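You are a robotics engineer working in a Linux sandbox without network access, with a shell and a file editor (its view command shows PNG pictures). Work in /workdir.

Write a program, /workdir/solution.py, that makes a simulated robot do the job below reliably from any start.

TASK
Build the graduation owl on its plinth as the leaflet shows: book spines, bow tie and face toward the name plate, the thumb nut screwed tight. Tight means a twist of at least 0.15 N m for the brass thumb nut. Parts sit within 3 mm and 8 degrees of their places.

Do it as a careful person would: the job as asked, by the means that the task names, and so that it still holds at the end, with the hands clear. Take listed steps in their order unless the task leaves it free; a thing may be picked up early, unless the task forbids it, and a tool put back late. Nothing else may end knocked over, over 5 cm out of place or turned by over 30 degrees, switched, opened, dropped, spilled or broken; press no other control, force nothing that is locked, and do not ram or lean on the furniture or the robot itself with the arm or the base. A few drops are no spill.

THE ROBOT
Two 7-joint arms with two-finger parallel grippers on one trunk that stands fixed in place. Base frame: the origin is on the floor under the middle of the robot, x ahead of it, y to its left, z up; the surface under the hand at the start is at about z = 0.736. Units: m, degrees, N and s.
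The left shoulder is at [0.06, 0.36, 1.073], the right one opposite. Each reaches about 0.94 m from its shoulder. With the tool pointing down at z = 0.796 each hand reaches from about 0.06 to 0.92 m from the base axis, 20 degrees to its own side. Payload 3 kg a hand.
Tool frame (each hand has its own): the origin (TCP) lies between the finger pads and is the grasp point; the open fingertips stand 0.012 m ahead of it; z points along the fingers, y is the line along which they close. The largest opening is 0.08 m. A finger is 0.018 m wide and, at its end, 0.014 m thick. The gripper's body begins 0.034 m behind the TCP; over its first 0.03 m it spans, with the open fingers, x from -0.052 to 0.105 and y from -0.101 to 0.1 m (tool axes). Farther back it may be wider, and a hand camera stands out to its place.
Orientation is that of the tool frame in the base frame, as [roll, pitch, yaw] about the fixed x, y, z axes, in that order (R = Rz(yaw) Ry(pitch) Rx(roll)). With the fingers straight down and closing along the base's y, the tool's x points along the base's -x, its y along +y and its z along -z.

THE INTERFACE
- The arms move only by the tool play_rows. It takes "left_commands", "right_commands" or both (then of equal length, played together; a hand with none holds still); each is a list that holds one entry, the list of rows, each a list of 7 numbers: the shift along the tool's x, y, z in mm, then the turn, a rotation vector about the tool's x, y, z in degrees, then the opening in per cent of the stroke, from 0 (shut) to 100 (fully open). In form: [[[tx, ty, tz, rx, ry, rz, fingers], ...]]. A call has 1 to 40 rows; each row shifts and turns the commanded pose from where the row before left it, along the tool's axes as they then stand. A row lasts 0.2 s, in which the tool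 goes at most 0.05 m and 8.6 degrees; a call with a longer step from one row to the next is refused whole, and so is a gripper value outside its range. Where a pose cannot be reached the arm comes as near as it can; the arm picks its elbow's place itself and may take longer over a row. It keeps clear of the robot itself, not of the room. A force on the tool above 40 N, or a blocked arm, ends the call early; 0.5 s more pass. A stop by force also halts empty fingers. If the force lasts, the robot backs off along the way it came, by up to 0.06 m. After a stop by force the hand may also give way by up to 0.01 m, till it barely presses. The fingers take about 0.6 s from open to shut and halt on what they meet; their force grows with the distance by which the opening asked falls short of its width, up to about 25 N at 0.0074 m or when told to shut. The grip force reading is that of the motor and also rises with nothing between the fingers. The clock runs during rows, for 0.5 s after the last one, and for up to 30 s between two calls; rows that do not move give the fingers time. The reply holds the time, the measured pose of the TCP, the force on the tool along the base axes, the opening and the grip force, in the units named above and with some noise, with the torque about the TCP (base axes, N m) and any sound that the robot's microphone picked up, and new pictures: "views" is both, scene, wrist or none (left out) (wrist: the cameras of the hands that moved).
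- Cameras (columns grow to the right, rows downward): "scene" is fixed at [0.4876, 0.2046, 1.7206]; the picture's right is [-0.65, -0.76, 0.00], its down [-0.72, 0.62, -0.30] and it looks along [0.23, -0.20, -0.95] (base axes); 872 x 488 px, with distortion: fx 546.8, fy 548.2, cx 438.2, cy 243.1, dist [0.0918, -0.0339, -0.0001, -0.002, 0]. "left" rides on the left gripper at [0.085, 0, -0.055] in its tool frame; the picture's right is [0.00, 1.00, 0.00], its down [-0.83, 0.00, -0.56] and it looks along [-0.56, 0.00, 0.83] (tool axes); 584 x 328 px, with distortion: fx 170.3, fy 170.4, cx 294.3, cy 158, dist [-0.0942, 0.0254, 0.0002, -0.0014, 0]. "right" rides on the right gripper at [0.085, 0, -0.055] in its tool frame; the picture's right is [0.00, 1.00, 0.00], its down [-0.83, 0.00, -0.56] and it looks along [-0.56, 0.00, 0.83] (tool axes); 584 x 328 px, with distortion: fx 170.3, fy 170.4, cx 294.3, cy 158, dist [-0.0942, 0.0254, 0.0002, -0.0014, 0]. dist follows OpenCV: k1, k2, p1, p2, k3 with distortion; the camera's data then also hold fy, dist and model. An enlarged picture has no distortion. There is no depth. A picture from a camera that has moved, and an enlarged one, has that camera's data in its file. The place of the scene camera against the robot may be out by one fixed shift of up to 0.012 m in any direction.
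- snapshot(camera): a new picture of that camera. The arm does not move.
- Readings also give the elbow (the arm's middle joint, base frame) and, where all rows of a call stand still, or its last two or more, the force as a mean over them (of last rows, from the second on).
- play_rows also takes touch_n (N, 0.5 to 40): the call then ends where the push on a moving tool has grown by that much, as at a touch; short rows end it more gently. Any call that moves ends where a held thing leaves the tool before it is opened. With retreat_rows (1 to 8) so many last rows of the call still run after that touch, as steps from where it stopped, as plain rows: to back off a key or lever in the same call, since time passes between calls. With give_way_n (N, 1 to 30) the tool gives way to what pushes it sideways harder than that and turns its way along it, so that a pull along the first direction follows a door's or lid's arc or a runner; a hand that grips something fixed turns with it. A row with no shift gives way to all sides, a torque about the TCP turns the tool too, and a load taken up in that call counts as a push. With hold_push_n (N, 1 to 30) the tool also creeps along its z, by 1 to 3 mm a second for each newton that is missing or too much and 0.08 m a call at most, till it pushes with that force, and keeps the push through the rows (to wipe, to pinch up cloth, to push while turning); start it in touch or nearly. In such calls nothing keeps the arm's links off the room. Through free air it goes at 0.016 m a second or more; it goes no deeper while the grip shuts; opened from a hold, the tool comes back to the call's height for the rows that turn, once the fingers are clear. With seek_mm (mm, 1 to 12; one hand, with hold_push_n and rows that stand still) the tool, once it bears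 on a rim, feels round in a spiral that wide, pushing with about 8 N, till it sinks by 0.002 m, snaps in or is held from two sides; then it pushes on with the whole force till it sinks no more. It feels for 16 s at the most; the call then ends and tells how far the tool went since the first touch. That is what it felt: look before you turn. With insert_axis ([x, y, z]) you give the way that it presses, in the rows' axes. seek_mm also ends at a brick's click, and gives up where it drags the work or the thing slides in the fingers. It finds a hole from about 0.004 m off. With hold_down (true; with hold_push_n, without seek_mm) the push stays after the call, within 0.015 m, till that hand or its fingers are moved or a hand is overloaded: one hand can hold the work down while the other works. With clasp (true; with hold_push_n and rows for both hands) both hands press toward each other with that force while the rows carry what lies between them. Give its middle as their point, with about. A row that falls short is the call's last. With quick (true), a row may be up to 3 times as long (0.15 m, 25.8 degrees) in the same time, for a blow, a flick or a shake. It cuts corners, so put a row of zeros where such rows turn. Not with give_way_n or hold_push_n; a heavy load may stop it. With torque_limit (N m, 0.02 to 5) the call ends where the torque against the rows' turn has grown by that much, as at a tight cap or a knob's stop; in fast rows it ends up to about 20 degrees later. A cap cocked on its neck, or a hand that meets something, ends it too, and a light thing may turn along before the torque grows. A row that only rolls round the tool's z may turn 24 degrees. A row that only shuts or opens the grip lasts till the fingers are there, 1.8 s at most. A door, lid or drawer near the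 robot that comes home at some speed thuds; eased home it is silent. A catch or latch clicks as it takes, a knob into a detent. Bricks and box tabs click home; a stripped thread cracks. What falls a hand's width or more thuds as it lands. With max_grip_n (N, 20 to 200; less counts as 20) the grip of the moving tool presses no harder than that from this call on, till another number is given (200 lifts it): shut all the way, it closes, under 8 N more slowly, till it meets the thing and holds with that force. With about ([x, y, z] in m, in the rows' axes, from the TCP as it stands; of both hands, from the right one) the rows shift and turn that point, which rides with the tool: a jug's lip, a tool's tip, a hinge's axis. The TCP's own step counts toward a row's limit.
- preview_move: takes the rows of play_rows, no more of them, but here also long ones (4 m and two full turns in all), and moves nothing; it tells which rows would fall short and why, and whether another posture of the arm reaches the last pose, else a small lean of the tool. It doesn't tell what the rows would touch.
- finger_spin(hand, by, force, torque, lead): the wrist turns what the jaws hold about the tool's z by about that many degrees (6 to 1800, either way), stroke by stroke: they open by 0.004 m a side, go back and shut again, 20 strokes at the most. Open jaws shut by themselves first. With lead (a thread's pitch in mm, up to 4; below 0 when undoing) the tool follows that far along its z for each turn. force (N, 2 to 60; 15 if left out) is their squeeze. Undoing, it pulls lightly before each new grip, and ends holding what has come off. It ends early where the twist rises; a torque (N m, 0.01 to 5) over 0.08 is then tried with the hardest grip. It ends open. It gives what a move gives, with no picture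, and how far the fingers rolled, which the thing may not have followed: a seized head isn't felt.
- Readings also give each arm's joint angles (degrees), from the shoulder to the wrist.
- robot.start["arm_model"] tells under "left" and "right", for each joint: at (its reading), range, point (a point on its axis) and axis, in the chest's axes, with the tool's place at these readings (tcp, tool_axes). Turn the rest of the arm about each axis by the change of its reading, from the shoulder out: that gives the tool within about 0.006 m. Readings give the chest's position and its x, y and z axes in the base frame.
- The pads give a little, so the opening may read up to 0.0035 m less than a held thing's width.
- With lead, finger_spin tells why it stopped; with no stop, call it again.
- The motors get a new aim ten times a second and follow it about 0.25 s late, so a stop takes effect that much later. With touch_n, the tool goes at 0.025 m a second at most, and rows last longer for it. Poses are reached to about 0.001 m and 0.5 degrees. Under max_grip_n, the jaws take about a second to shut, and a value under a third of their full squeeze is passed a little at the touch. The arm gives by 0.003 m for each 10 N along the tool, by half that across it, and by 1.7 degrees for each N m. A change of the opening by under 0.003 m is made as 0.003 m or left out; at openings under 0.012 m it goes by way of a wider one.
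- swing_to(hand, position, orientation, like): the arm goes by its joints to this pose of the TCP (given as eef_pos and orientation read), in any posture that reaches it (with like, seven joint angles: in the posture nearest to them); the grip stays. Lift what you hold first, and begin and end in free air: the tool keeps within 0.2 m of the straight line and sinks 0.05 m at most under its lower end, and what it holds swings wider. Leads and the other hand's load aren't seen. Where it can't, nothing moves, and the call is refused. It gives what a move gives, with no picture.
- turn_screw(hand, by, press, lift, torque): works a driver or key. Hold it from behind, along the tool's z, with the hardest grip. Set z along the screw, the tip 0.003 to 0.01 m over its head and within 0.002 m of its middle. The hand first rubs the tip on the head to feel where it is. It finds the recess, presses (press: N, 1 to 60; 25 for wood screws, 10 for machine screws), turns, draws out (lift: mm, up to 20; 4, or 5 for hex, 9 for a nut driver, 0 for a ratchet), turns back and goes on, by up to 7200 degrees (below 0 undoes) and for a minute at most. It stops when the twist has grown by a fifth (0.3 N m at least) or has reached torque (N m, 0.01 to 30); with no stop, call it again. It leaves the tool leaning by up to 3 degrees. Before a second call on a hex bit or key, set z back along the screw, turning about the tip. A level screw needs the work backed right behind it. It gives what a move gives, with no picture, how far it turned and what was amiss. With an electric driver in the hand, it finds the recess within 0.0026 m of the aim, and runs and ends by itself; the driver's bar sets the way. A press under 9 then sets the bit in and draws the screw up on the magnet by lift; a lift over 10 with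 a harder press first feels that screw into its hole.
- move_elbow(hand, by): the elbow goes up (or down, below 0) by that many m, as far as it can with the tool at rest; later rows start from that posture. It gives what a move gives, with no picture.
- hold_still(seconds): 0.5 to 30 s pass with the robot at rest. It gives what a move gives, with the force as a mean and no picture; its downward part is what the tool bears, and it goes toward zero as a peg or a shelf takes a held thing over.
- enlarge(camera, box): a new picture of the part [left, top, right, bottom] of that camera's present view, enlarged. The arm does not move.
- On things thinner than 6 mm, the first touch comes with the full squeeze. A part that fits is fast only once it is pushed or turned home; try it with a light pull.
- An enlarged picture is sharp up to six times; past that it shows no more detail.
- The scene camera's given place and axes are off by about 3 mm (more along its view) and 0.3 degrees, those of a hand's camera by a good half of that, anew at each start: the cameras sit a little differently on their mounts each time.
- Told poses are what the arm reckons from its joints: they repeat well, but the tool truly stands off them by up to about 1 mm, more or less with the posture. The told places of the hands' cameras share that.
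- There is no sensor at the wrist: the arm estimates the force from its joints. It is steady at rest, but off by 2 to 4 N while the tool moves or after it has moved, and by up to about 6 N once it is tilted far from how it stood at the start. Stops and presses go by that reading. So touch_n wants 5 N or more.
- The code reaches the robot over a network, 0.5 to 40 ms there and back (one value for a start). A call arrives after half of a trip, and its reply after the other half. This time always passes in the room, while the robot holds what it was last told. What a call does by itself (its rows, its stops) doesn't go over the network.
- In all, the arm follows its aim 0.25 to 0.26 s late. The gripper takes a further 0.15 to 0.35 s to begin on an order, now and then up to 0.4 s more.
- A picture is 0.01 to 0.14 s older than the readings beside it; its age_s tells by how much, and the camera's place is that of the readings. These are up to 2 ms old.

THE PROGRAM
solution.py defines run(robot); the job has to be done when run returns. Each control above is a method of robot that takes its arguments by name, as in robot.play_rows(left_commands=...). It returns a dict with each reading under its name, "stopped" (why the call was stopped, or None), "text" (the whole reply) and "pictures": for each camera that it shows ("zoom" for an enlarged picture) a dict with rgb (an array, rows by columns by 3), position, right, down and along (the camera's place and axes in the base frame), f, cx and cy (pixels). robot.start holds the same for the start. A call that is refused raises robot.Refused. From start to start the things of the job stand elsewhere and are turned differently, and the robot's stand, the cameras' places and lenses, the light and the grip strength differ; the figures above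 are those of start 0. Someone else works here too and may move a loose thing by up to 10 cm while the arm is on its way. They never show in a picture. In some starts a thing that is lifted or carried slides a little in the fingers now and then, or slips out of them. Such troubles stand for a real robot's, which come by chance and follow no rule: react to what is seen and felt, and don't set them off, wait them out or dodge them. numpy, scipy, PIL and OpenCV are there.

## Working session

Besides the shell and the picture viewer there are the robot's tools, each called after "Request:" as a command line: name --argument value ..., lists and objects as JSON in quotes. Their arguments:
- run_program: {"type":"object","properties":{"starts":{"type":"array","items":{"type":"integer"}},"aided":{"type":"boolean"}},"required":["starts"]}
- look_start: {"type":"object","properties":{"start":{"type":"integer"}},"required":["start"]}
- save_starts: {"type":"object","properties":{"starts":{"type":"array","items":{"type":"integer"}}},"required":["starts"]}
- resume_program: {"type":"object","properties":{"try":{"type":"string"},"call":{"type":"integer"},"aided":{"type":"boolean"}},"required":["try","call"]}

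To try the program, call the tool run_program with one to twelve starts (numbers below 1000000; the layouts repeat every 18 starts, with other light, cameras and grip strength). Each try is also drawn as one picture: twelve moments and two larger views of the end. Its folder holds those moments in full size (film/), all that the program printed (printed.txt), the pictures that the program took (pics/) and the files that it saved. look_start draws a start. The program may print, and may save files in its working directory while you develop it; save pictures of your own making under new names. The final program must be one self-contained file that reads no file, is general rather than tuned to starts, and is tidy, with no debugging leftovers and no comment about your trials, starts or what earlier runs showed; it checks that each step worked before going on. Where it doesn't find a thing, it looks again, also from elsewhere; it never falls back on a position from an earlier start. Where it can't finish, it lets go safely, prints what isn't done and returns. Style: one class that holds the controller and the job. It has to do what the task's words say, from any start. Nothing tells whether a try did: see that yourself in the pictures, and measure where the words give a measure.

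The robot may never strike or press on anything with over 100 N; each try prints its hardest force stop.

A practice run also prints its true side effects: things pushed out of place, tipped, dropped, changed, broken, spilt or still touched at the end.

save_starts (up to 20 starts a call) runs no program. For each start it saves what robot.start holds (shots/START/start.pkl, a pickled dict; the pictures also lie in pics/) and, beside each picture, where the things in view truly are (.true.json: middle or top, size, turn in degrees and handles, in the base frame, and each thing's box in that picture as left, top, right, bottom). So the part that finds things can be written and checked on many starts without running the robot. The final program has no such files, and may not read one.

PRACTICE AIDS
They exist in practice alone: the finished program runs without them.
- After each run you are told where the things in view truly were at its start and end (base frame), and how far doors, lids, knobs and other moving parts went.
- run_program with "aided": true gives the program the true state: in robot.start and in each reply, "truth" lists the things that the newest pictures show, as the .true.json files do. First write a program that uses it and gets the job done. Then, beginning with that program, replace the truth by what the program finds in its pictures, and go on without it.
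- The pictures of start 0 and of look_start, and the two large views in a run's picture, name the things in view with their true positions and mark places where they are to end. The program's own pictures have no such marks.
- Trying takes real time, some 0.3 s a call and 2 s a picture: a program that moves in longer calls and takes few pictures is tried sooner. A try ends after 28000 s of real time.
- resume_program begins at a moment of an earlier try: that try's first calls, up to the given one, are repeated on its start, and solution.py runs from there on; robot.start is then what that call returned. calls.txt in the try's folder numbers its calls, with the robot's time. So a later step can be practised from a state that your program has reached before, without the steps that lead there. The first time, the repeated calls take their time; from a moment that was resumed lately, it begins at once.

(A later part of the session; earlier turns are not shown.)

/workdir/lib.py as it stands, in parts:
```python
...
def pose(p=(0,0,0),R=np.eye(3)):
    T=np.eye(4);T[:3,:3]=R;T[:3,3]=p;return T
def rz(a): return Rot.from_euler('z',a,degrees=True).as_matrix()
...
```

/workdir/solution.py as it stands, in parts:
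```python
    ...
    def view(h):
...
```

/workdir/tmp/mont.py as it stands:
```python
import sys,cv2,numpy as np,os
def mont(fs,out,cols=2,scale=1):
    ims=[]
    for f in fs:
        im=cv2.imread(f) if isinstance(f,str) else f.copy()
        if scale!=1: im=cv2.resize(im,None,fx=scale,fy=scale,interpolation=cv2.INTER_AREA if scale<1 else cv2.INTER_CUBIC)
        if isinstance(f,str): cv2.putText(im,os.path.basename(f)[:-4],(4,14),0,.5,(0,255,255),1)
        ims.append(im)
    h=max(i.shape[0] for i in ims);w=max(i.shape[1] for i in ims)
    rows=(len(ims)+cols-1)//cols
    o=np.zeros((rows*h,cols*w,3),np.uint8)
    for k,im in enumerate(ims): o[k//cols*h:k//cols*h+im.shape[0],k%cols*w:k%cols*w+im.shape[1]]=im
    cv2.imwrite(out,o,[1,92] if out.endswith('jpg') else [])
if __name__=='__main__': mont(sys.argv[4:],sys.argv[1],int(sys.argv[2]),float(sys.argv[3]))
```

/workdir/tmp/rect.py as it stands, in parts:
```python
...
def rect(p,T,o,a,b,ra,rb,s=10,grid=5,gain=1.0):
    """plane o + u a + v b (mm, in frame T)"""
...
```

View /workdir/tmp/a.jpg

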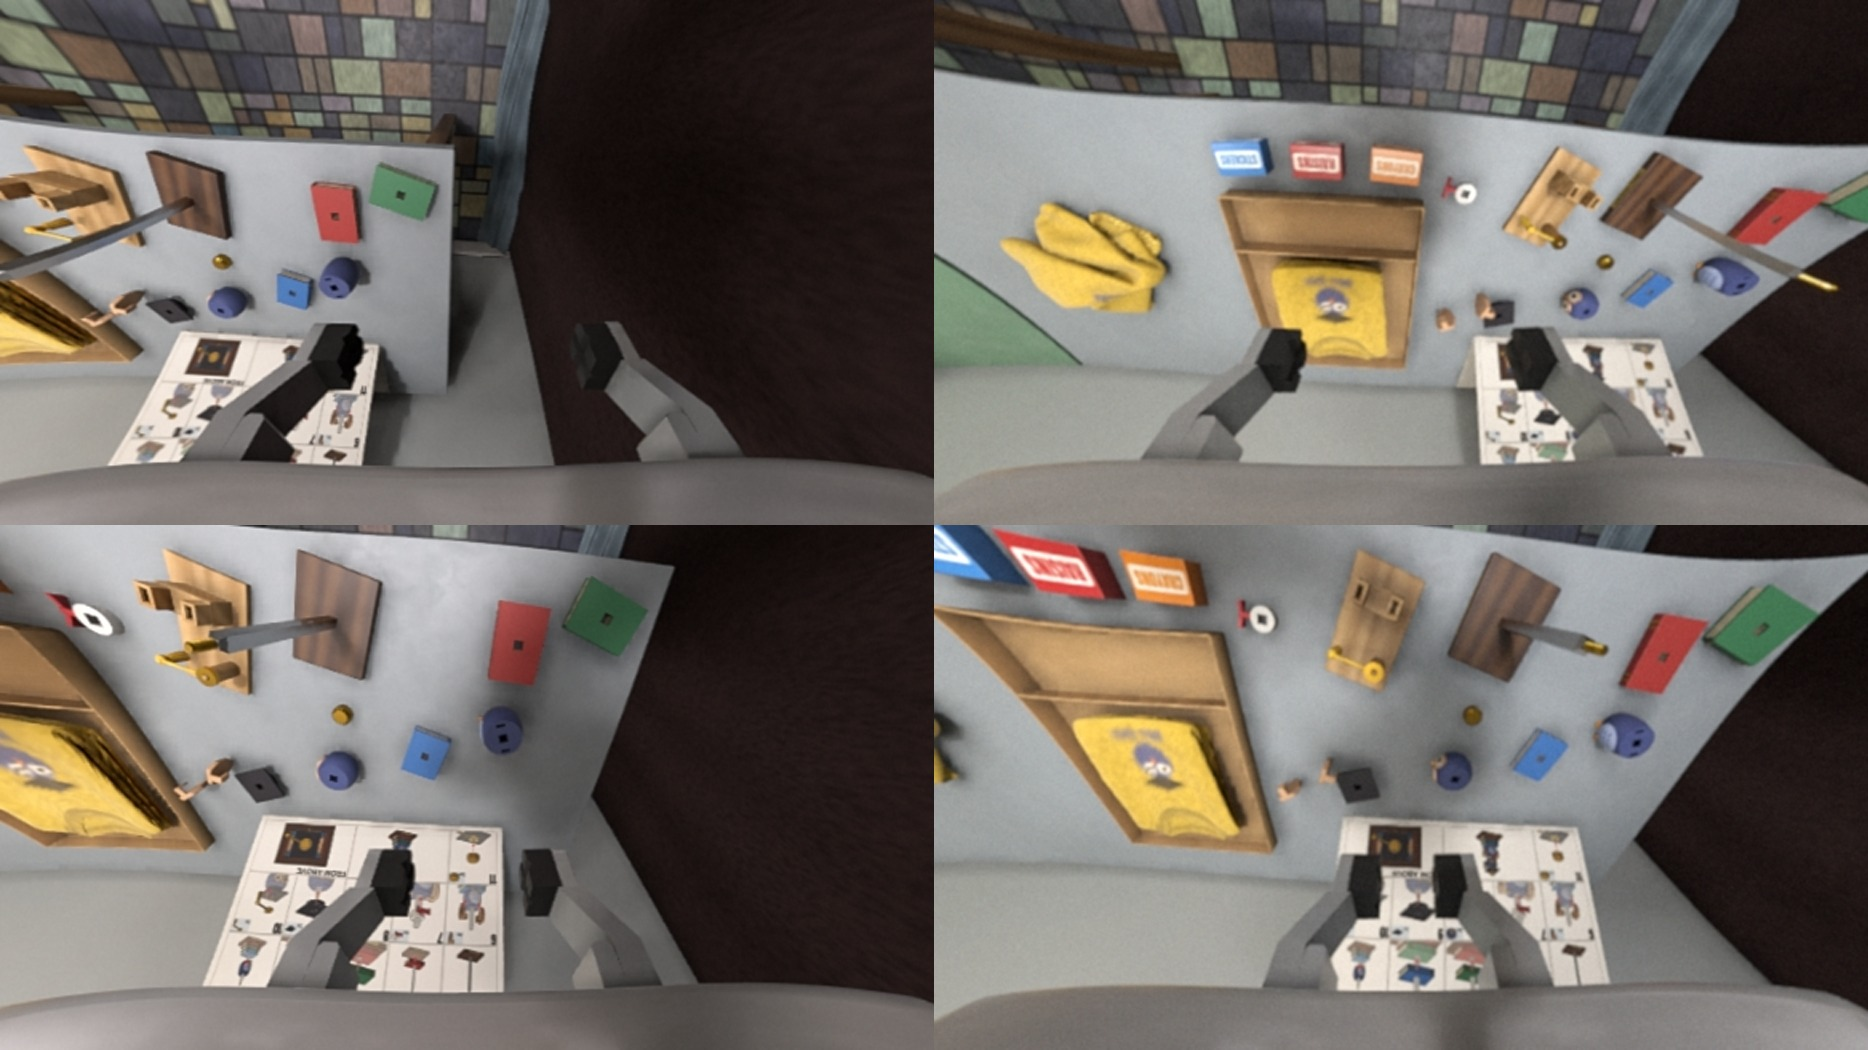

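View /workdir/tmp/b.jpg

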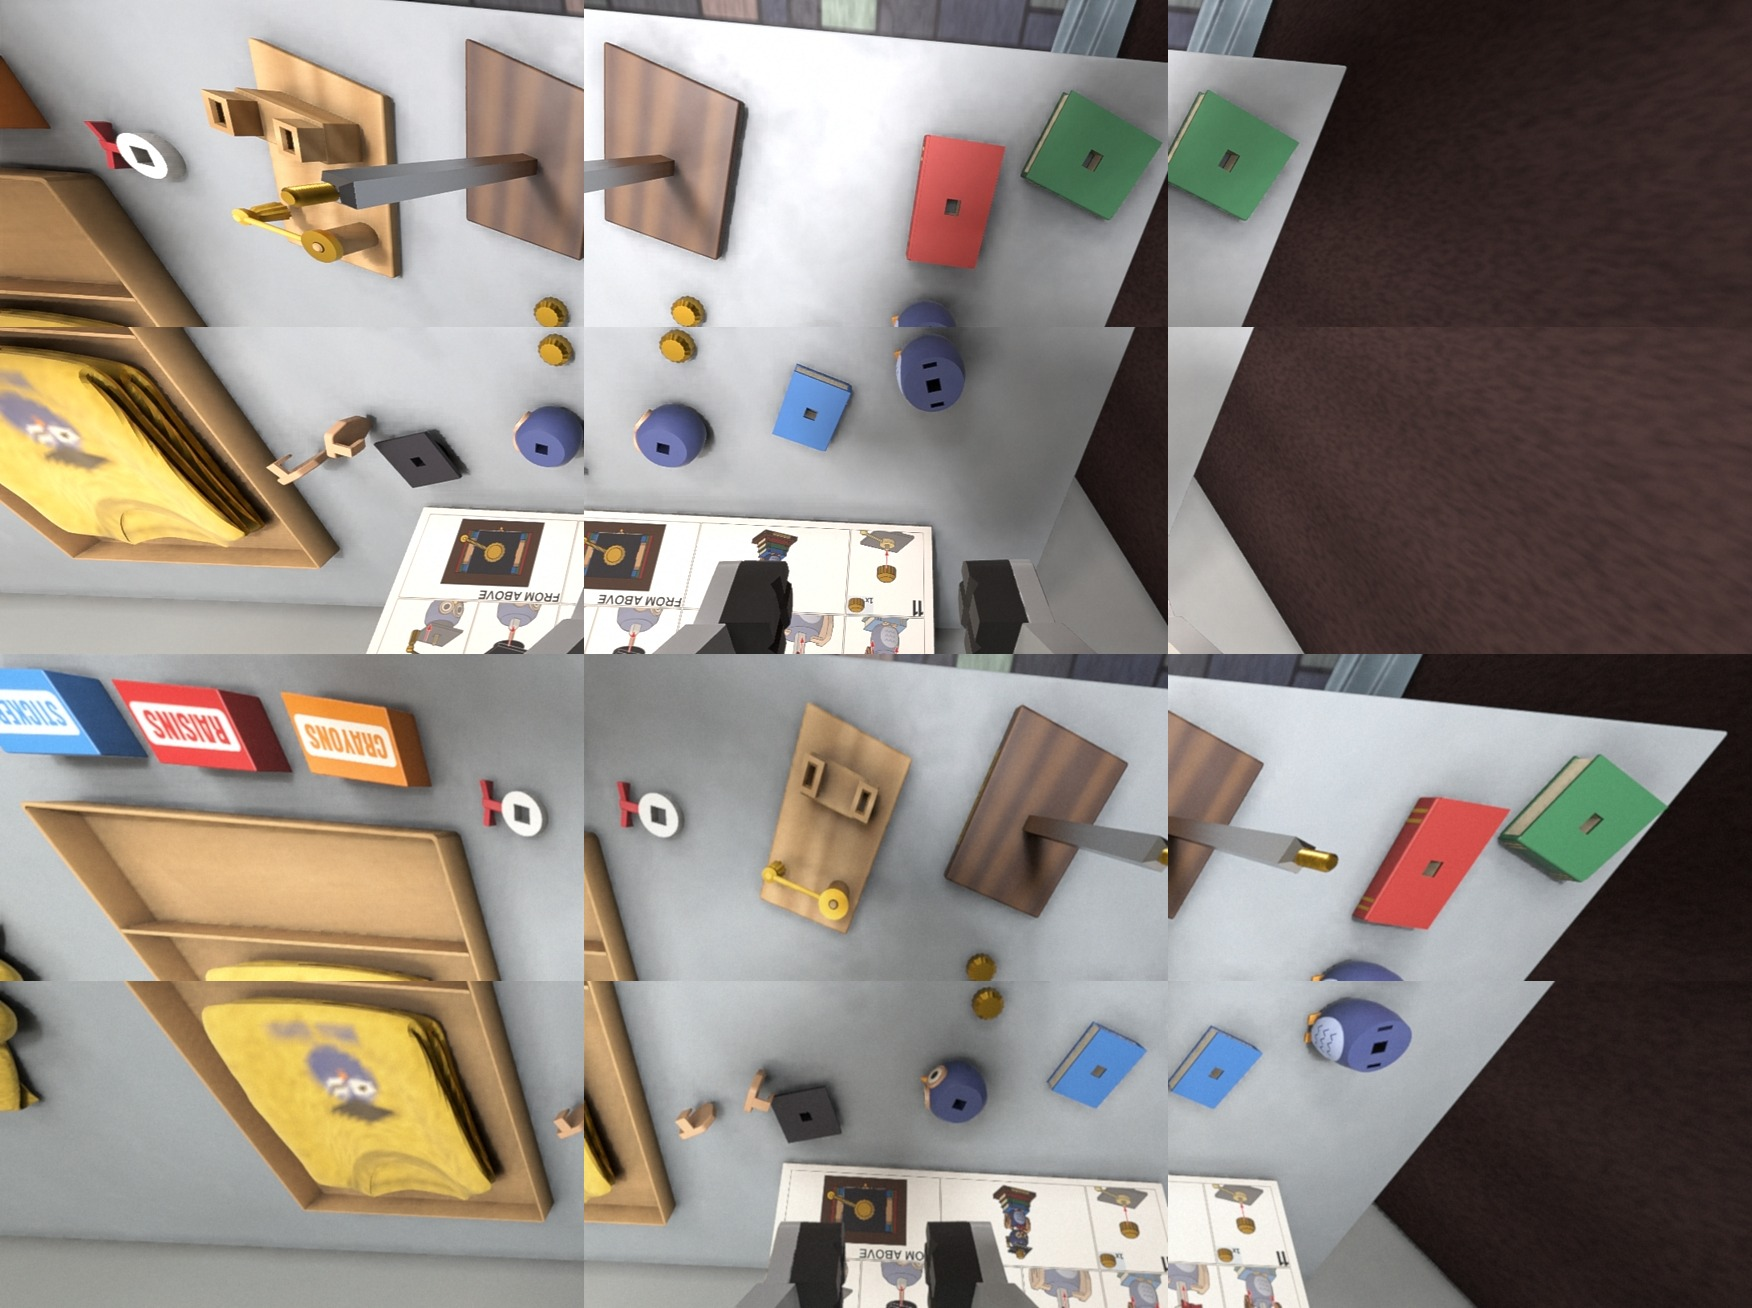

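View /workdir/tmp/c.jpg

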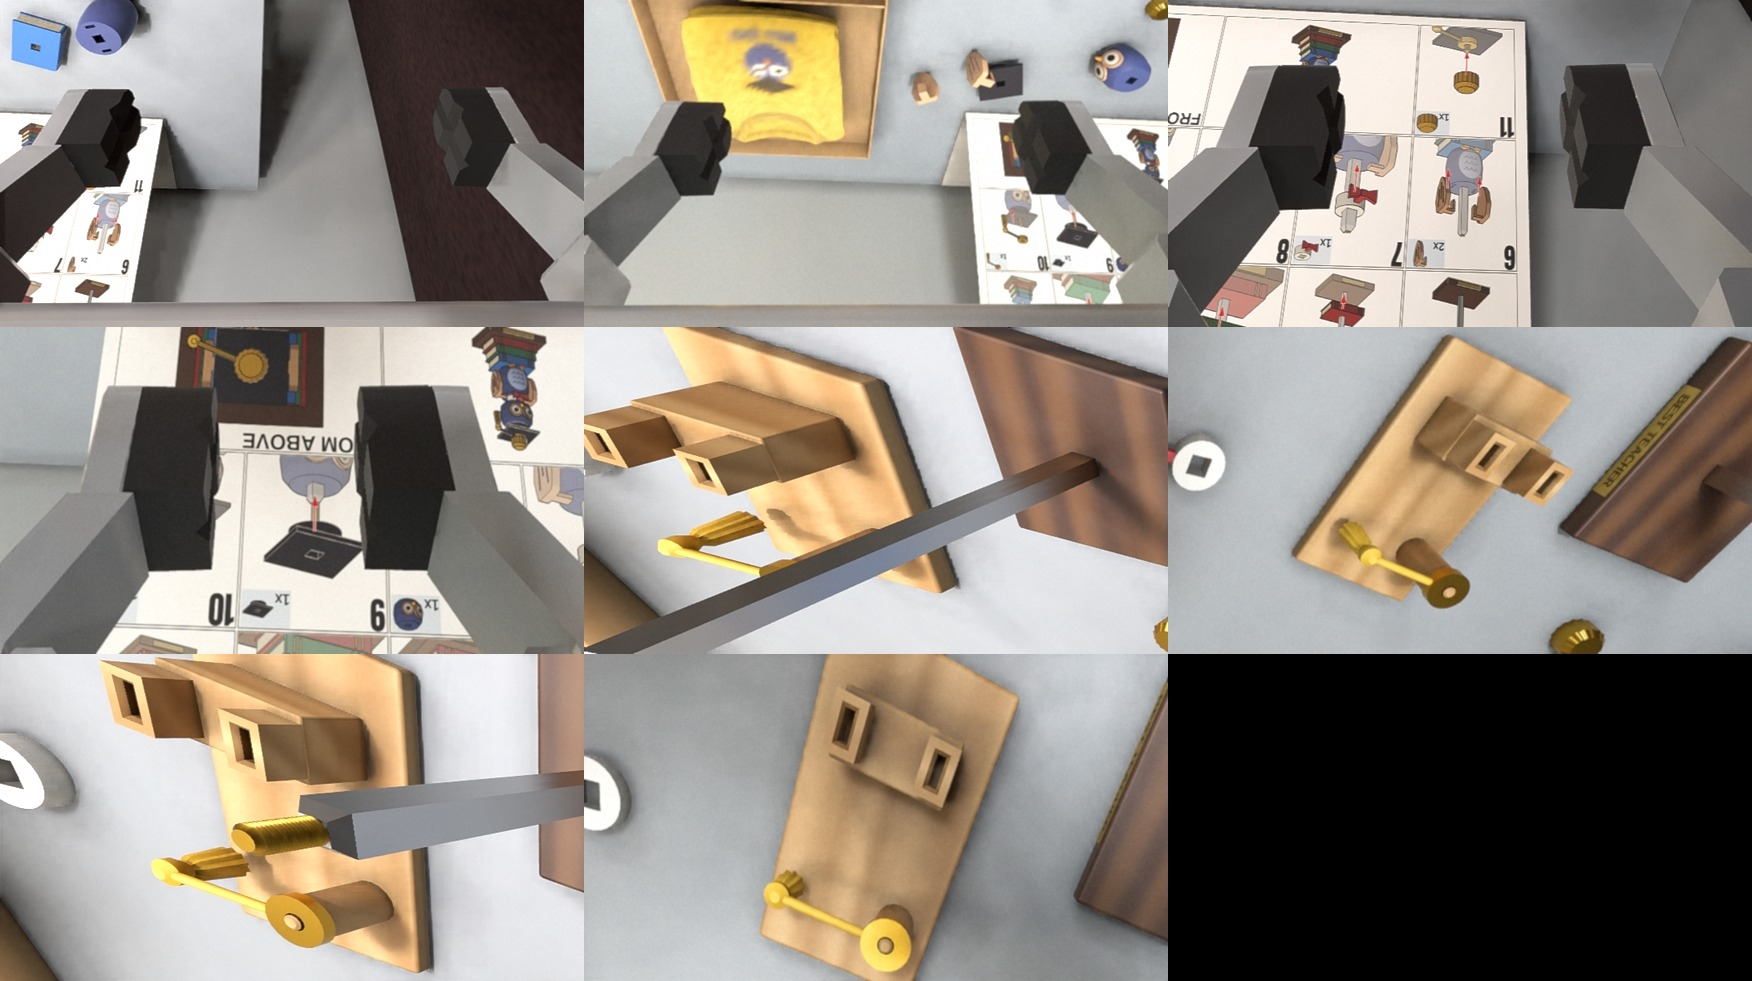

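```bash
cd /workdir/tmp && cat > v2.py <<'E'
from rect import *
S=pickle.load(open(f'/workdir/runs/009_start0/survey.pkl','rb'))
X,Y,Z=np.eye(3)
T=pose([0.622,-0.118,0.736],rz(-113))
st=[t[2] for t in S['stand']]
def ray(p,u,v):
    d=np.array(p['right'])*(u-p['cx'])/p['f']+np.array(p['down'])*(v-p['cy'])/p['f']+np.array(p['along']);return np.array(p['position']),d/np.linalg.norm(d)
def tri(obs,T=np.eye(4)):
    A=np.zeros((3,3));b=np.zeros(3)
    for p,u,v in obs:
        o,d=ray(p,u,v);M=np.eye(3)-np.outer(d,d);A+=M;b+=M@o
    return (np.linalg.inv(T)@np.r_[np.linalg.solve(A,b),1])[:3]*1000
print('slot1',tri([(st[0],600-584,441-327),(st[1],1493-1168,454-327),(st[2],131,700-654),(st[3],848-584,725-654)],T))
print('slot2',tri([(st[0],701-584,470-327),(st[1],1549-1168,482-327),(st[2],244,743-654),(st[3],938-584,772-654)],T))
print('peg',tri([(st[1],1449-1168,592-327),(st[2],293,922-654),(st[3],885-584,945-654)],T))
print('wall corner',tri([(st[0],757-584,443-327),(st[2],310,783-654)],T))
print('base corner',tri([(st[1],1293-1168,552-327),(st[3],762-584,932-654)],T),tri([(st[0],870-584,378-327),(st[2],402,669-654),(st[3],1018-584,697-654)],T))
ims=[rect(st[3],T,(0,0,58),X,Y,(-42,42),(-70,70),5),rect(st[2],T,(0,0,58),X,Y,(-42,42),(-70,70),5),rect(st[2],T,(0,0,38),X,Y,(-42,42),(-70,70),5)]
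from r2 import P
import glob,json
fs=sorted(glob.glob('/workdir/runs/002_start2/pics/*zoom*.png'));print(len(fs))
F=S['fingers']
ims2=[rect(F[k][3],F[k][1],(9,F[k][2]*500,0),Y,Z,(-6,20),(-14,18),11,gain=1.5) for k in range(4)]+[rect(F[k][3],F[k][1],(9,-F[k][2]*500,0),-Y,Z,(-6,20),(-14,18),11,gain=1.5) for k in range(4)]
mont(ims,'a.jpg',3);mont(ims2,'b.jpg',4);mont(fs[:12],'c.jpg',4,.5)
E
python v2.py
```

```text
slot1 [ 19.3    -31.6771  58.5262]
slot2 [-14.1216 -31.5078  58.2063]
peg [-17.3173  34.4983  53.4657]
wall corner [  1.8339 -18.6826  21.4519]
base corner [38.903  65.2122  3.1756] [-32.9485 -66.3138   5.2464]
14
```

View /workdir/tmp/a.jpg

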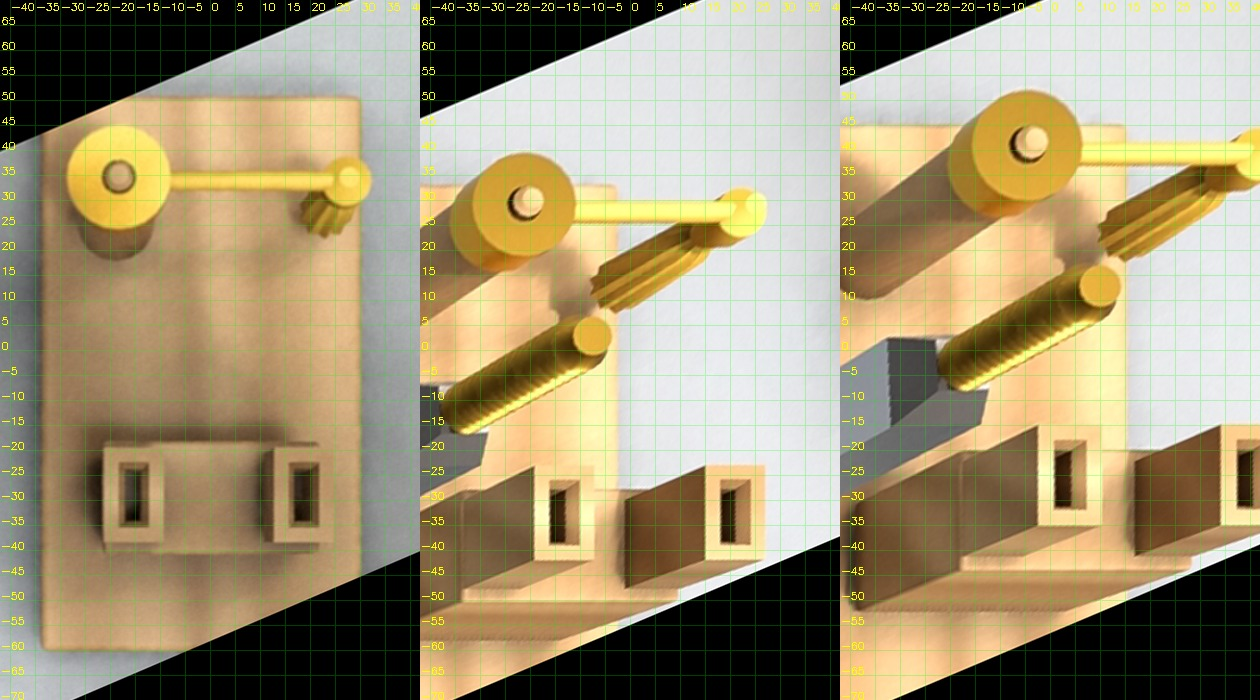

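View /workdir/tmp/b.jpg

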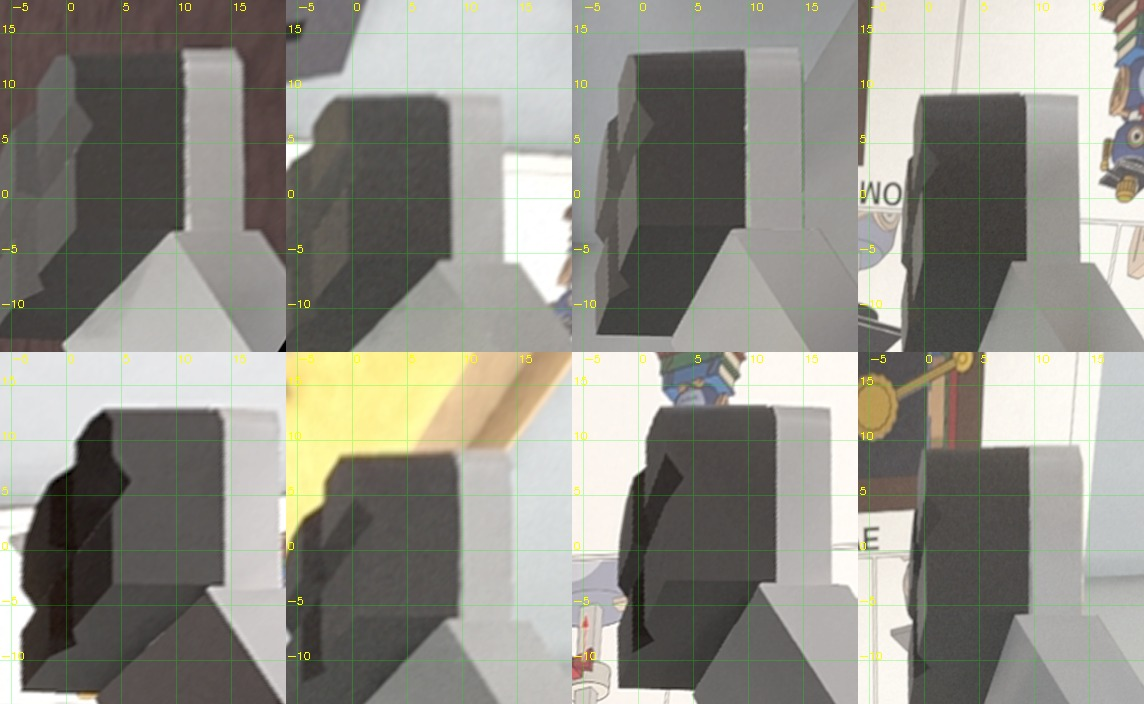

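View /workdir/tmp/c.jpg

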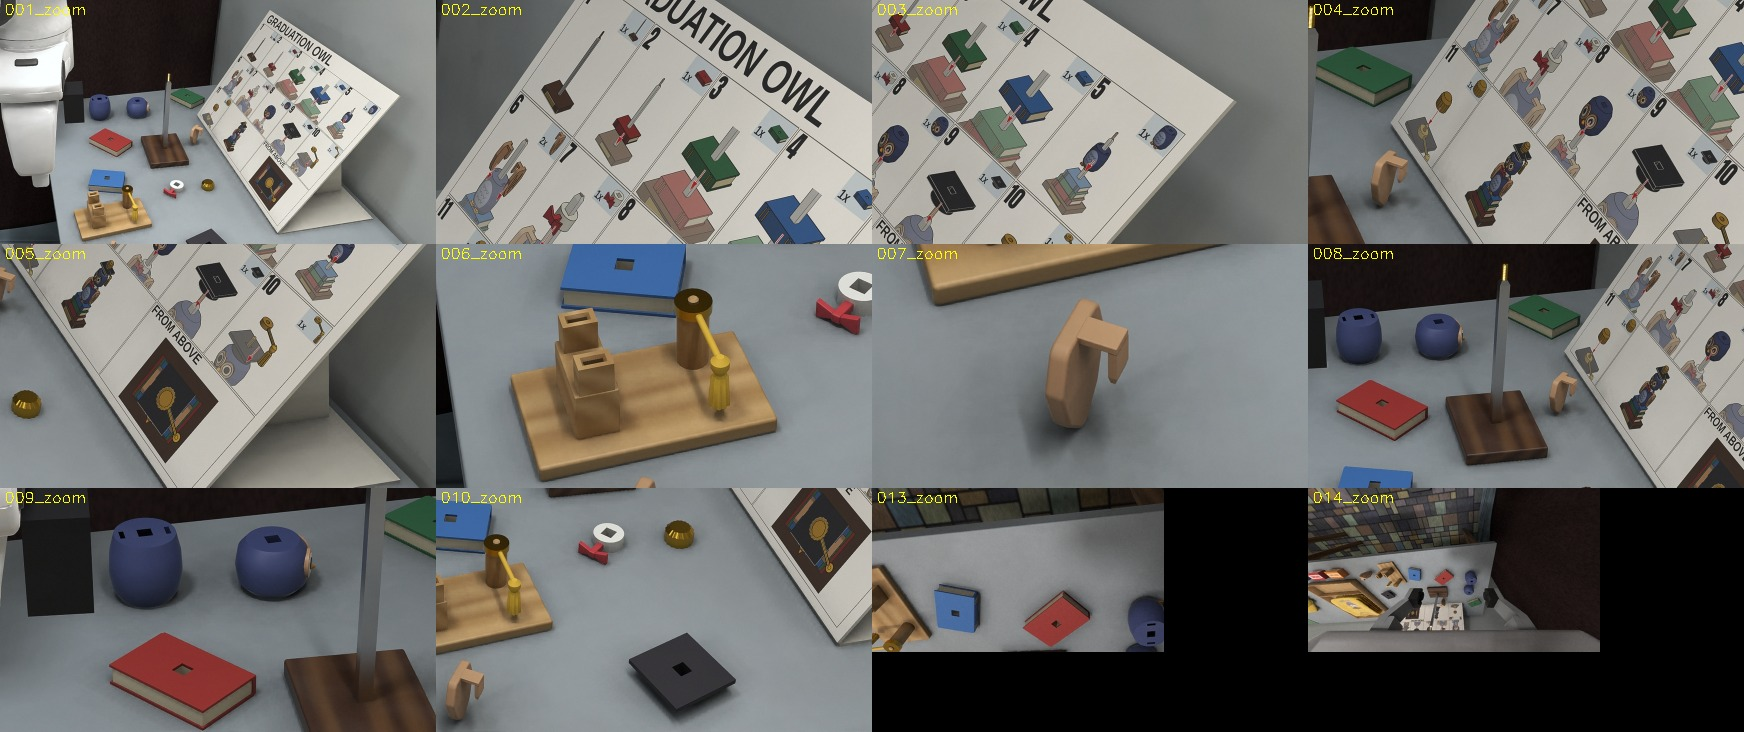

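```bash
mkdir -p /workdir/src && cd /workdir/src && cat > a_geom.py <<'E'
"""Builds the graduation owl on its plinth.

Every thing is a union of painted convex solids. The hand cameras find the things by
their colours and measure them by their edges; a planner picks grips, with regrips where
they are needed; each part is measured in the hand, set down and checked in its place.
Poses are 4 x 4 matrices in metres; shapes are written in millimetres, angles in degrees.
"""
import itertools
from types import SimpleNamespace as Record

import cv2
import numpy as np
from numpy.linalg import inv, norm
from scipy import ndimage
from scipy.spatial import ConvexHull
from scipy.spatial.transform import Rotation

MM = 1e-3
X, Y, Z = np.eye(3)
HANDS = ("left", "right")


# ---------------------------------------------------------------- poses

def shift(x=0.0, y=0.0, z=0.0):
    pose = np.eye(4)
    pose[:3, 3] = x, y, z
    return pose


def at(x=0.0, y=0.0, z=0.0):
    """A shift in millimetres."""
    return shift(x * MM, y * MM, z * MM)


def turn(axis, degrees=1.0):
    pose = np.eye(4)
    pose[:3, :3] = cv2.Rodrigues(np.radians(degrees) * np.asarray(axis, float))[0]
    return pose


def rotvec(pose):
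    return Rotation.from_matrix(pose[..., :3, :3]).as_rotvec(degrees=True)


def gap(a, b):
    """Distance and angle between two poses."""
    cosine = ((a[..., :3, :3] * b[..., :3, :3]).sum((-1, -2)) - 1) / 2
    return (norm(a[..., :3, 3] - b[..., :3, 3], axis=-1),
            np.degrees(np.arccos(np.clip(cosine, -1, 1))))


def near(a, b, distance, degrees):
    way, angle = gap(a, b)
    return (way < distance) & (angle < degrees)


def blend(a, b, share):
    pose = a @ turn(rotvec(inv(a) @ b), share)
    pose[:3, 3] += share * (b[:3, 3] - a[:3, 3])
    return pose


def placed(pose, points):
    return points @ np.swapaxes(pose[..., :3, :3], -1, -2) + pose[..., None, :3, 3]


def unit(vectors):
    return vectors / (norm(vectors, axis=-1, keepdims=True) + 1e-12)


def dot(a, b):
    return (a * b).sum(-1)


def level(pose):
    """The nearest upright pose."""
    return shift(*pose[:3, 3]) @ turn(Z, np.degrees(np.arctan2(pose[1, 0], pose[0, 0])))


# ---------------------------------------------------------------- shapes

def box(x, y, z):
    """Corners of a box; each side is a half width or a (low, high) pair."""
    return np.array(list(itertools.product(*[s if np.ndim(s) else (-s, s) for s in (x, y, z)])), float)


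def lathe(profile, sides=24):
    """Points of a solid of revolution about z, from (radius, height) pairs."""
    angles = np.arange(sides) * 2 * np.pi / sides
    return np.array([(r * np.cos(a), r * np.sin(a), z) for r, z in profile for a in angles])


def solid(paint, points, pitch=1.5):
    """A convex solid: its planes and, every pitch (0: none), a point on its edges with the
    edge's direction and the normals of the faces that meet there."""
    points = np.asarray(points, float) * MM
    hull = ConvexHull(points)
    faces, rim = hull.equations, []
    for face, (corners, neighbours) in enumerate(zip(hull.simplices, hull.neighbors)):
        for k, other in enumerate(neighbours):
            if pitch and other > face and faces[face, :3] @ faces[other, :3] < 0.9999:
                a, b = points[np.delete(corners, k)]
                count = int(round(norm(b - a) / (pitch * MM)))
                rim += [(a + (b - a) * (i + 0.5) / count, unit(b - a), faces[face, :3], faces[other, :3])
                        for i in range(count)]
    planes = faces[np.unique(faces.round(5) + 0.0, axis=0, return_index=True)[1]]
    return Record(paint=PAINT[paint], corners=points[hull.vertices], planes=planes,
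                  rim=np.reshape(rim, (-1, 4, 3)), volume=hull.volume)


def shape(*solids):
    corners = np.vstack([s.corners for s in solids])
    middle = (corners.min(0) + corners.max(0)) / 2
    return Record(solids=solids, corners=corners[ConvexHull(corners).vertices], middle=middle,
                  radius=norm(corners - middle, axis=1).max(),
                  planes=np.vstack([s.planes for s in solids]).astype(np.float32),
                  ends=np.cumsum([0] + [len(s.planes) for s in solids]),
                  rim=np.vstack([s.rim for s in solids]))


def bore(height):
    """The square hole for the post, drawn as a dark plug."""
    return solid("hole", box(5.4, 5.4, (-0.05, height + 0.05)), 0.7)


def book_shape(paint, x, y):
    return shape(solid(paint, box(x, y, (13.7, 16))), solid(paint, box(x, y, (0, 2.3)), 4),
                 solid(paint, box(x, (-y, 3 - y), (2.3, 13.7))),
                 solid("pages", box(x - 1.5, (3 - y, y - 1.5), (2.3, 13.7)), 0), bore(16))


def body_shape():
    profile = [(22.5, 0), (25.2, 6), (26.8, 14), (27.5, 22), (27.2, 30), (26.2, 38), (24.8, 46), (23.3, 52)]
    radii, heights = np.transpose(profile)
    x, z = (lathe([(1, 0), (0.7, 0), (0.35, 0)], 16)[:, :2] * (19, 18.5) + (0, 24.5)).T
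    belly = np.c_[x, -np.sqrt((np.interp(z, heights, radii) + 0.7) ** 2 - x ** 2), z]
    return shape(solid("indigo", lathe(profile, 32), 2), solid("belly", belly, 4), bore(52),
                 *[solid("orange", box(4.5, (-27, -18), (0, 5)) + 8.5 * side * X, 0) for side in (1, -1)],
                 *[solid("hole", box(1.8, 5.4, (50, 52.05)) + SLOT * side * X, 0.7) for side in (1, -1)])


def head_shape():
    profile = [(20, 0), (24, 4.5), (26.6, 11), (28, 20), (26.6, 29), (24, 35.5), (20, 40)]
    eye = lathe([(11.5, -14), (11.5, -27)], 16)[:, [0, 2, 1]]
    return shape(solid("indigo", lathe(profile, 32), 2), bore(40),
                 *[solid("eye", eye + (11 * side, 0, 22), 3) for side in (1, -1)],
                 solid("orange", [(-4, -26, 18), (4, -26, 18), (0, -26, 8), (0, -34, 13)], 0))


def wing_shape():
    outline = [(3, 0), (12.2, 10), (17.6, 28), (12.5, 44), (5, 46.5)]
    plate = [(x, side * y, z) for x in (-3.5, 3.5) for side in (1, -1) for y, z in outline]
    tab = np.vstack([box(1.5, 5, (32, 43)), box(0.8, 4.5, (29, 30))]) + TAB * X
    return shape(solid("tan", plate, 1), solid("tan", box((TAB - 1.5, -3.5), 5, (43, 46.3)), 1),
                 solid("tan", tab, 1))


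def collar_shape():
    loop = np.vstack([box((0, 1), (-27.5, -23.5), (3.5, 8.5)), box((13.9, 14), (-27.5, -23.5), (0, 12))])
    return shape(solid("white", lathe([(14, 0), (14, 12)], 32)), bore(12),
                 solid("red", box(3, (-28, -13.5), (3, 9))),
                 *[solid("red", loop * (side, 1, 1)) for side in (1, -1)])


def tassel_shape():
    return shape(solid("brass", lathe([(10.5, 0), (10.5, 6)]), 1),
                 solid("any", lathe([(3.3, -0.05), (3.3, 6.05)], 16), 1),
                 solid("yellow", lathe([(1.8, 10), (1.8, 44)], 8)[:, [2, 1, 0]] + 3 * Z),
                 solid("yellow", lathe([(5, -26), (4, -6), (5, -2), (4, 2), (1.5, 5)], 12) + 47 * X, 4))


def plinth_shape():
    return shape(solid("brown", box(55, 42.5, (0, 14)), 3), solid("plate", box(30, (-43, -42), (1.5, 12)), 0),
                 solid("any", box(5, 5, (14, 176)), 3),
                 solid("any", np.vstack([box(5, 5, (176, 176)), box(3, 3, (180, 180))]), 1),
                 solid("brass", lathe([(3, 180), (3, 195.5), (1.85, POST)], 16), 0.7))


def stand_shape():
    towers = [np.array((SLOT * side, -30, 0)) for side in (1, -1)]
    return shape(solid("wood", box(37.5, 65, (0, 8)), 3), solid("wood", box(23.7, (-42, -18), (8, 38)), 3),
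                 solid("wood", lathe([(8, 8), (8, 46)], 16) + (-20, 35, 0), 3),
                 *[solid("wood", box(5.85, 9.4, (38, 58)) + t, 1) for t in towers],
                 *[solid("any", box(2.9, 6.4, (57, 58.05)) + t, 1) for t in towers])


def cast(things, origin, rays):
    """Casts rays at (shape, pose) pairs: how far each gets, in its own length, and the paint
    (-1: nothing) and the normal that it meets."""
    reach = np.full(len(rays), np.inf)
    paint, normal = np.full(len(rays), -1), np.zeros((len(rays), 3))
    for form, pose in things:
        start, ways = (origin - pose[:3, 3]) @ pose[:3, :3], rays @ pose[:3, :3]
        along = unit(ways) @ (form.middle - start)
        close = np.flatnonzero(norm(form.middle - start) ** 2 - along ** 2 < form.radius ** 2)
        if not len(close):
            continue
        slope = form.planes[:, :3] @ ways[close].T.astype(np.float32) + np.float32(1e-12)
        meet = -(form.planes @ np.r_[start, 1]).astype(np.float32)[:, None] / slope
        enter, leave = np.where(slope < 0, meet, 0), np.where(slope < 0, np.inf, meet)
        for piece, a, b in zip(form.solids, form.ends, form.ends[1:]):
            first = enter[a:b].max(0)
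            hit = np.flatnonzero((first > 0) & (first < leave[a:b].min(0)) & (first < reach[close]))
            reach[close[hit]], paint[close[hit]] = first[hit], piece.paint
            normal[close[hit]] = piece.planes[enter[a:b, hit].argmax(0), :3] @ pose[:3, :3].T
    return reach, paint, normal


PAINT = {n: i for i, n in enumerate("table red green blue pages indigo belly orange eye tan white black brass yellow brown plate wood hole any paper pad steel".split())}
POST, SLOT, TAB = 197, 17, -16.2
SHAPES = {
    "plinth": plinth_shape(),
    "red book": book_shape("red", 42, 28),
    "green book": book_shape("green", 38, 27),
    "blue book": book_shape("blue", 34, 26),
    "body": body_shape(),
    "wing": wing_shape(),
    "collar": collar_shape(),
    "head": head_shape(),
    "mortarboard": shape(solid("black", box(28, 28, (12, 16))), solid("black", lathe([(18, 0), (18, 12)]), 3),
                         bore(16)),
    "tassel": tassel_shape(),
    "nut": shape(solid("brass", lathe([(12.2, 0), (12.2, 10), (8.5, 15)]), 1)),
    "stand": stand_shape(),
    "leaflet": shape(solid("paper", [(x, y + back, z) for x in (-210, 210) for back in (0, 3)
                                     for y, z in ((0, 0), (135, 265))], 6)),
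}
E
cat > b_view.py <<'E'


# ---------------------------------------------------------------- pictures

def lens(picture, rays):
    """Pixels of a camera's whole, distorted picture for rays in the camera's axes."""
    x, y = rays[..., 0] / rays[..., 2], rays[..., 1] / rays[..., 2]
    k1, k2, p1, p2, k3 = picture.get("dist", np.zeros(5))
    r2 = x * x + y * y
    radial = 1 + r2 * (k1 + r2 * (k2 + r2 * k3))
    x, y = (x * radial + 2 * p1 * x * y + p2 * (r2 + 2 * x * x),
            y * radial + 2 * p2 * x * y + p1 * (r2 + 2 * y * y))
    return np.stack([picture["f"] * x + picture["cx"], picture.get("fy", picture["f"]) * y + picture["cy"]], -1)


def sample(image, pixels):
    """Values of an image at an array of pixel positions; zero outside of it."""
    grid = pixels.reshape(-1, pixels.shape[-2], 2).astype(np.float32)
    return cv2.remap(image, grid, None, cv2.INTER_LINEAR).reshape(pixels.shape[:-1] + image.shape[2:])


def panorama(whole, tiles=()):
    """A camera's whole picture without distortion, sharpened by enlarged tiles of it."""
    f = 360 if tiles else 170
    size, centre = (int(3.9 * f), int(1.75 * f)), np.array([1.95, 0.98]) * f
    v, u = np.mgrid[:size[1], :size[0]].astype(np.float32)
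    rays = np.stack([u - centre[0], v - centre[1], np.full_like(u, f)], -1).astype(np.float32)
    plain = sample(whole["rgb"], lens(whole, rays)).astype(np.float32)
    total, weight = plain * 1e-3, np.full(u.shape, 1e-3, np.float32)
    for tile in tiles:
        scale = f / tile["f"]
        warp = np.c_[np.eye(2) * scale, centre - scale * np.array([tile["cx"], tile["cy"]])]
        rgb = cv2.warpAffine(tile["rgb"], warp, size, borderMode=cv2.BORDER_REPLICATE)
        share = cv2.warpAffine(np.outer(*map(np.bartlett, tile["rgb"].shape[:2])).astype(np.float32), warp, size)
        fair = (share[::4, ::4] > 0) & (rgb[::4, ::4].max(-1) < 245)
        if fair.any():
            gain = np.median((plain[::4, ::4][fair] + 1) / (rgb[::4, ::4][fair] + np.float32(1)), axis=0)
            total += rgb * (share[..., None] * gain)
            weight += share
    return dict(whole, rgb=total / weight[..., None], f=f, cx=centre[0], cy=centre[1])


def make_view(picture, offset=0.0, screens=()):
    """A picture without distortion, scaled so that the grey of the table is 1. offset corrects
    the camera's place; screens are (shape, pose) pairs that ride in front of it."""
    rgb = np.asarray(picture["rgb"], np.float32)
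    some = rgb[::4, ::4].reshape(-1, 3) + 1
    red, blue = np.log(some[:, 0] / some[:, 1]), np.log(some[:, 2] / some[:, 1])
    grey = some[(abs(red + 0.03) < 0.08) & (abs(blue - 0.03) < 0.08) & (some[:, 1] > 45)]
    white = np.median(grey, axis=0) if len(grey) > 0.03 * len(some) else np.full(3, 170, np.float32)
    return Record(rgb=rgb / white, position=np.add(picture["position"], offset), f=picture["f"],
                  axes=np.array([picture[k] for k in ("right", "down", "along")]),
                  centre=np.array([picture["cx"], picture["cy"]]), size=np.array(rgb.shape[1::-1]),
                  screens=list(screens), hsv=None, likeness={})


def project(view, points):
    local = (points - view.position) @ view.axes.T
    return local[..., :2] / np.maximum(local[..., 2:], 1e-3) * view.f + view.centre


def rays_at(view, pixels):
    return np.c_[(pixels - view.centre) / view.f, np.ones(len(pixels))] @ view.axes


def within(view, pixels, margin=1):
    return ((pixels > margin) & (pixels < view.size - 1 - margin)).all(-1)
E
cat > /workdir/build.sh <<'E'
cd /workdir && cat src/[a-z]_*.py > owl.py
E
cd /workdir && sh build.sh && cat > tmp/data.py <<'E'
import sys; sys.path[:0]=['/workdir','/workdir/tmp']
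import pickle,time
from owl import *
from mont import mont
np.set_printoptions(precision=2,suppress=True,linewidth=170)
NAMES={'owl plinth':'plinth','red wooden book':'red book','green wooden book':'green book','blue wooden book':'blue book','owl body':'body','owl wing':'wing','bow tie collar':'collar','owl head':'head','mortarboard':'mortarboard','gold tassel':'tassel','brass thumb nut':'nut','wing stand':'stand','owl leaflet':'leaflet'}
def tpose(t):
    n=NAMES[t['name']]; m=SHAPES[n].middle
    if n=='leaflet': m=np.array([0,.0965,.1325])
    return n,shift(*t['centre'])@turn(Z,t['yaw'])@shift(*-m)
def survey(i):
    S=pickle.load(open(f'/workdir/runs/009_start{i}/survey.pkl','rb'))
    T=[tpose(t) for t in S['truth'].values() if t['name'] in NAMES and t['tilt']<3]
    return S,T
def close():
    L=[l for l in pickle.load(open('/workdir/runs/004_start9/log.pkl','rb')) if 'dist' not in l[2]]
    def F(n,x,y,yaw,z=0):
        m=SHAPES[n].middle; return shift(x,y,.731+z)@turn(Z,yaw)@shift(-m[0],-m[1],0)
    return {n:(F(n,*a),L[i:j]) for n,a,i,j in [('red book',(.554,.433,12),0,5),('body',(.666,.517,-21),5,10),('head',(.697,.432,-3),10,15),('wing',(.669,.356,24),15,20),('collar',(.616,.169,61),20,25),('nut',(.669,-.037,0),25,30),('tassel',(.669,.067,-96,.046),30,35),('mortarboard',(.763,.032,169),35,39),('plinth',(.73,.178,-36),41,51)]}
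def show(v): return np.clip(v.rgb[...,::-1]*165,0,255).astype(np.uint8).copy()
E
cat > tmp/col.py <<'E'
from data import *
D={p:[] for p in PAINT}; inv_={i:n for n,i in PAINT.items()}
def gather(v,T,tag):
    st=2 if tag==0 else 3
    vv,uu=np.mgrid[:v.size[1]:st,:v.size[0]:st]; px=np.c_[uu.ravel(),vv.ravel()]
    p=cast([(SHAPES[n],P) for n,P in T],v.position,rays_at(v,px))[1].reshape(uu.shape)
    hsv=cv2.cvtColor(cv2.GaussianBlur(v.rgb,(0,0),.7),cv2.COLOR_RGB2HSV)[::st,::st]
    for i in np.unique(p):
        if i<0: continue
        m=ndimage.binary_erosion(p==i,iterations=1 if tag==0 else 2)
        a=hsv[m]
        if len(a): D[inv_[i]].append(np.c_[a,np.full(len(a),tag)][np.random.permutation(len(a))[:300]])
for i in range(6):
    S,T=survey(i)
    for h,tool,op,full,tiles in S['views']:
        t=time.time();v=make_view(panorama(full,tiles));dt=time.time()-t; gather(v,T,0)
    if i in(1,3): cv2.imwrite(f'/workdir/tmp/m{i}.jpg',show(v))
print(dt)
for n,(P,L) in close().items():
    for l in L: gather(make_view(l[2]),[(n,P)],1)
D={k:np.vstack(a) for k,a in D.items() if a}
pickle.dump(D,open('/workdir/tmp/col.pkl','wb'))
for k,a in D.items():
  for tag in (0,1):
    b=a[a[:,3]==tag]
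    if len(b)==0: continue
    h=(b[:,0]+60)%360-60;q=[5,20,50,80,95]
    print(f'{k:7s}',tag,'h',np.percentile(h,q).round(),'s',np.percentile(b[:,1],q),'v',np.percentile(b[:,2],q))
mont(['/workdir/tmp/m1.jpg','/workdir/tmp/m3.jpg'],'/workdir/tmp/a.jpg',1)
E
cd tmp && time python col.py
```

```text
0.13200950622558594
red     0 h [-0.  1.  2.  3.  5.] s [0.42 0.55 0.62 0.66 0.68] v [0.68 0.95 1.08 1.16 1.32]
red     1 h [-4. -3.  0.  2.  3.] s [0.47 0.54 0.6  0.64 0.68] v [0.5  0.81 1.14 1.55 1.65]
green   0 h [ 59. 131. 135. 138. 141.] s [0.06 0.32 0.4  0.42 0.44] v [0.31 0.49 0.7  0.81 0.96]
blue    0 h [213. 214. 215. 216. 217.] s [0.38 0.5  0.54 0.59 0.6 ] v [0.68 0.93 1.1  1.19 1.38]
pages   0 h [22. 34. 37. 40. 86.] s [0.12 0.2  0.22 0.26 0.33] v [0.51 0.75 0.88 0.96 1.04]
pages   1 h [37. 38. 40. 49. 58.] s [0.15 0.18 0.22 0.23 0.24] v [0.29 0.33 1.08 1.11 1.14]
indigo  0 h [229. 232. 234. 235. 238.] s [0.08 0.29 0.35 0.38 0.4 ] v [0.28 0.47 0.67 0.81 0.92]
indigo  1 h [223. 228. 230. 232. 234.] s [0.27 0.31 0.38 0.43 0.51] v [0.18 0.42 0.82 1.06 1.26]
belly   0 h [  0. 227. 230. 238. 244.] s [0.   0.07 0.15 0.19 0.22] v [0.   0.57 0.84 1.07 1.2 ]
belly   1 h [224. 225. 227. 228. 230.] s [0.17 0.18 0.19 0.2  0.34] v [1.18 1.54 1.72 1.96 2.15]
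orange  0 h [ 0.  0. 29. 33. 36.] s [0.   0.   0.32 0.62 0.68] v [0.   0.   0.47 0.85 1.06]
orange  1 h [28. 31. 32. 33. 33.] s [0.52 0.66 0.7  0.72 0.74] v [0.96 1.11 1.49 1.75 1.94]
eye     0 h [-11.  19.  26.  32. 247.] s [0.04 0.13 0.21 0.31 0.37] v [0.4  0.62 0.85 1.08 1.2 ]
eye     1 h [ 16.  26.  29.  44. 229.] s [0.02 0.12 0.31 0.41 0.43] v [0.27 0.72 1.14 1.37 1.65]
tan     0 h [ 0. 24. 26. 28. 41.] s [0.   0.24 0.38 0.42 0.48] v [0.   0.57 0.81 1.16 1.36]
tan     1 h [23. 26. 27. 28. 30.] s [0.37 0.4  0.42 0.44 0.46] v [0.42 0.72 1.01 1.48 1.58]
white   0 h [ -1.  17.  34.  70. 231.] s [0.01 0.02 0.04 0.08 0.18] v [0.47 0.73 1.19 1.36 1.54]
white   1 h [ 10.  31.  39.  82. 258.] s [0.   0.01 0.04 0.09 0.1 ] v [0.47 0.77 1.09 1.61 1.81]
black   0 h [-52. -43. -26.  -7.  25.] s [0.05 0.06 0.07 0.08 0.13] v [0.33 0.41 0.45 0.51 0.57]
black   1 h [-20.  -6.  16.  26.  34.] s [0.06 0.08 0.13 0.18 0.2 ] v [0.2  0.34 0.4  0.45 0.53]
brass   0 h [31. 37. 39. 42. 52.] s [0.08 0.35 0.68 0.77 0.82] v [0.44 0.64 0.83 1.17 1.37]
brass   1 h [35. 37. 39. 41. 44.] s [0.57 0.76 0.82 0.88 0.93] v [0.21 0.41 0.57 0.81 1.05]
yellow  0 h [32. 36. 41. 46. 53.] s [0.13 0.46 0.65 0.76 0.83] v [0.62 0.74 1.07 1.28 1.45]
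yellow  1 h [37. 39. 40. 41. 42.] s [0.67 0.75 0.78 0.81 0.86] v [0.54 0.66 0.83 1.01 1.22]
brown   0 h [15. 18. 21. 23. 24.] s [0.21 0.31 0.39 0.45 0.49] v [0.34 0.49 0.6  0.72 0.85]
brown   1 h [14. 17. 20. 22. 25.] s [0.17 0.21 0.27 0.35 0.42] v [0.38 0.53 0.7  0.84 0.94]
plate   0 h [25. 34. 40. 41. 41.] s [0.41 0.51 0.55 0.6  0.62] v [0.42 0.52 0.64 0.72 0.78]
wood    0 h [29. 30. 31. 33. 37.] s [0.33 0.4  0.44 0.5  0.57] v [0.53 0.74 1.05 1.23 1.44]
hole    0 h [-21.  10.  36. 232. 244.] s [0.01 0.07 0.24 0.42 0.56] v [0.04 0.26 0.49 0.66 1.02]
hole    1 h [  9.  36.  59. 214. 238.] s [0.02 0.07 0.1  0.36 0.69] v [0.02 0.09 0.41 0.54 0.84]
any     0 h [-16.  14.  26. 144. 247.] s [0.02 0.05 0.11 0.22 0.48] v [0.3  0.49 0.68 0.82 1.05]
any     1 h [ -4.  24. 126. 215. 237.] s [0.02 0.04 0.1  0.26 0.48] v [0.27 0.48 0.63 0.87 1.14]
paper   0 h [  3.  20.  29.  41. 127.] s [0.02 0.05 0.08 0.12 0.31] v [0.23 0.64 1.09 1.34 1.5 ]
real	0m7.044s
user	0m11.746s
sys	0m0.584s
```

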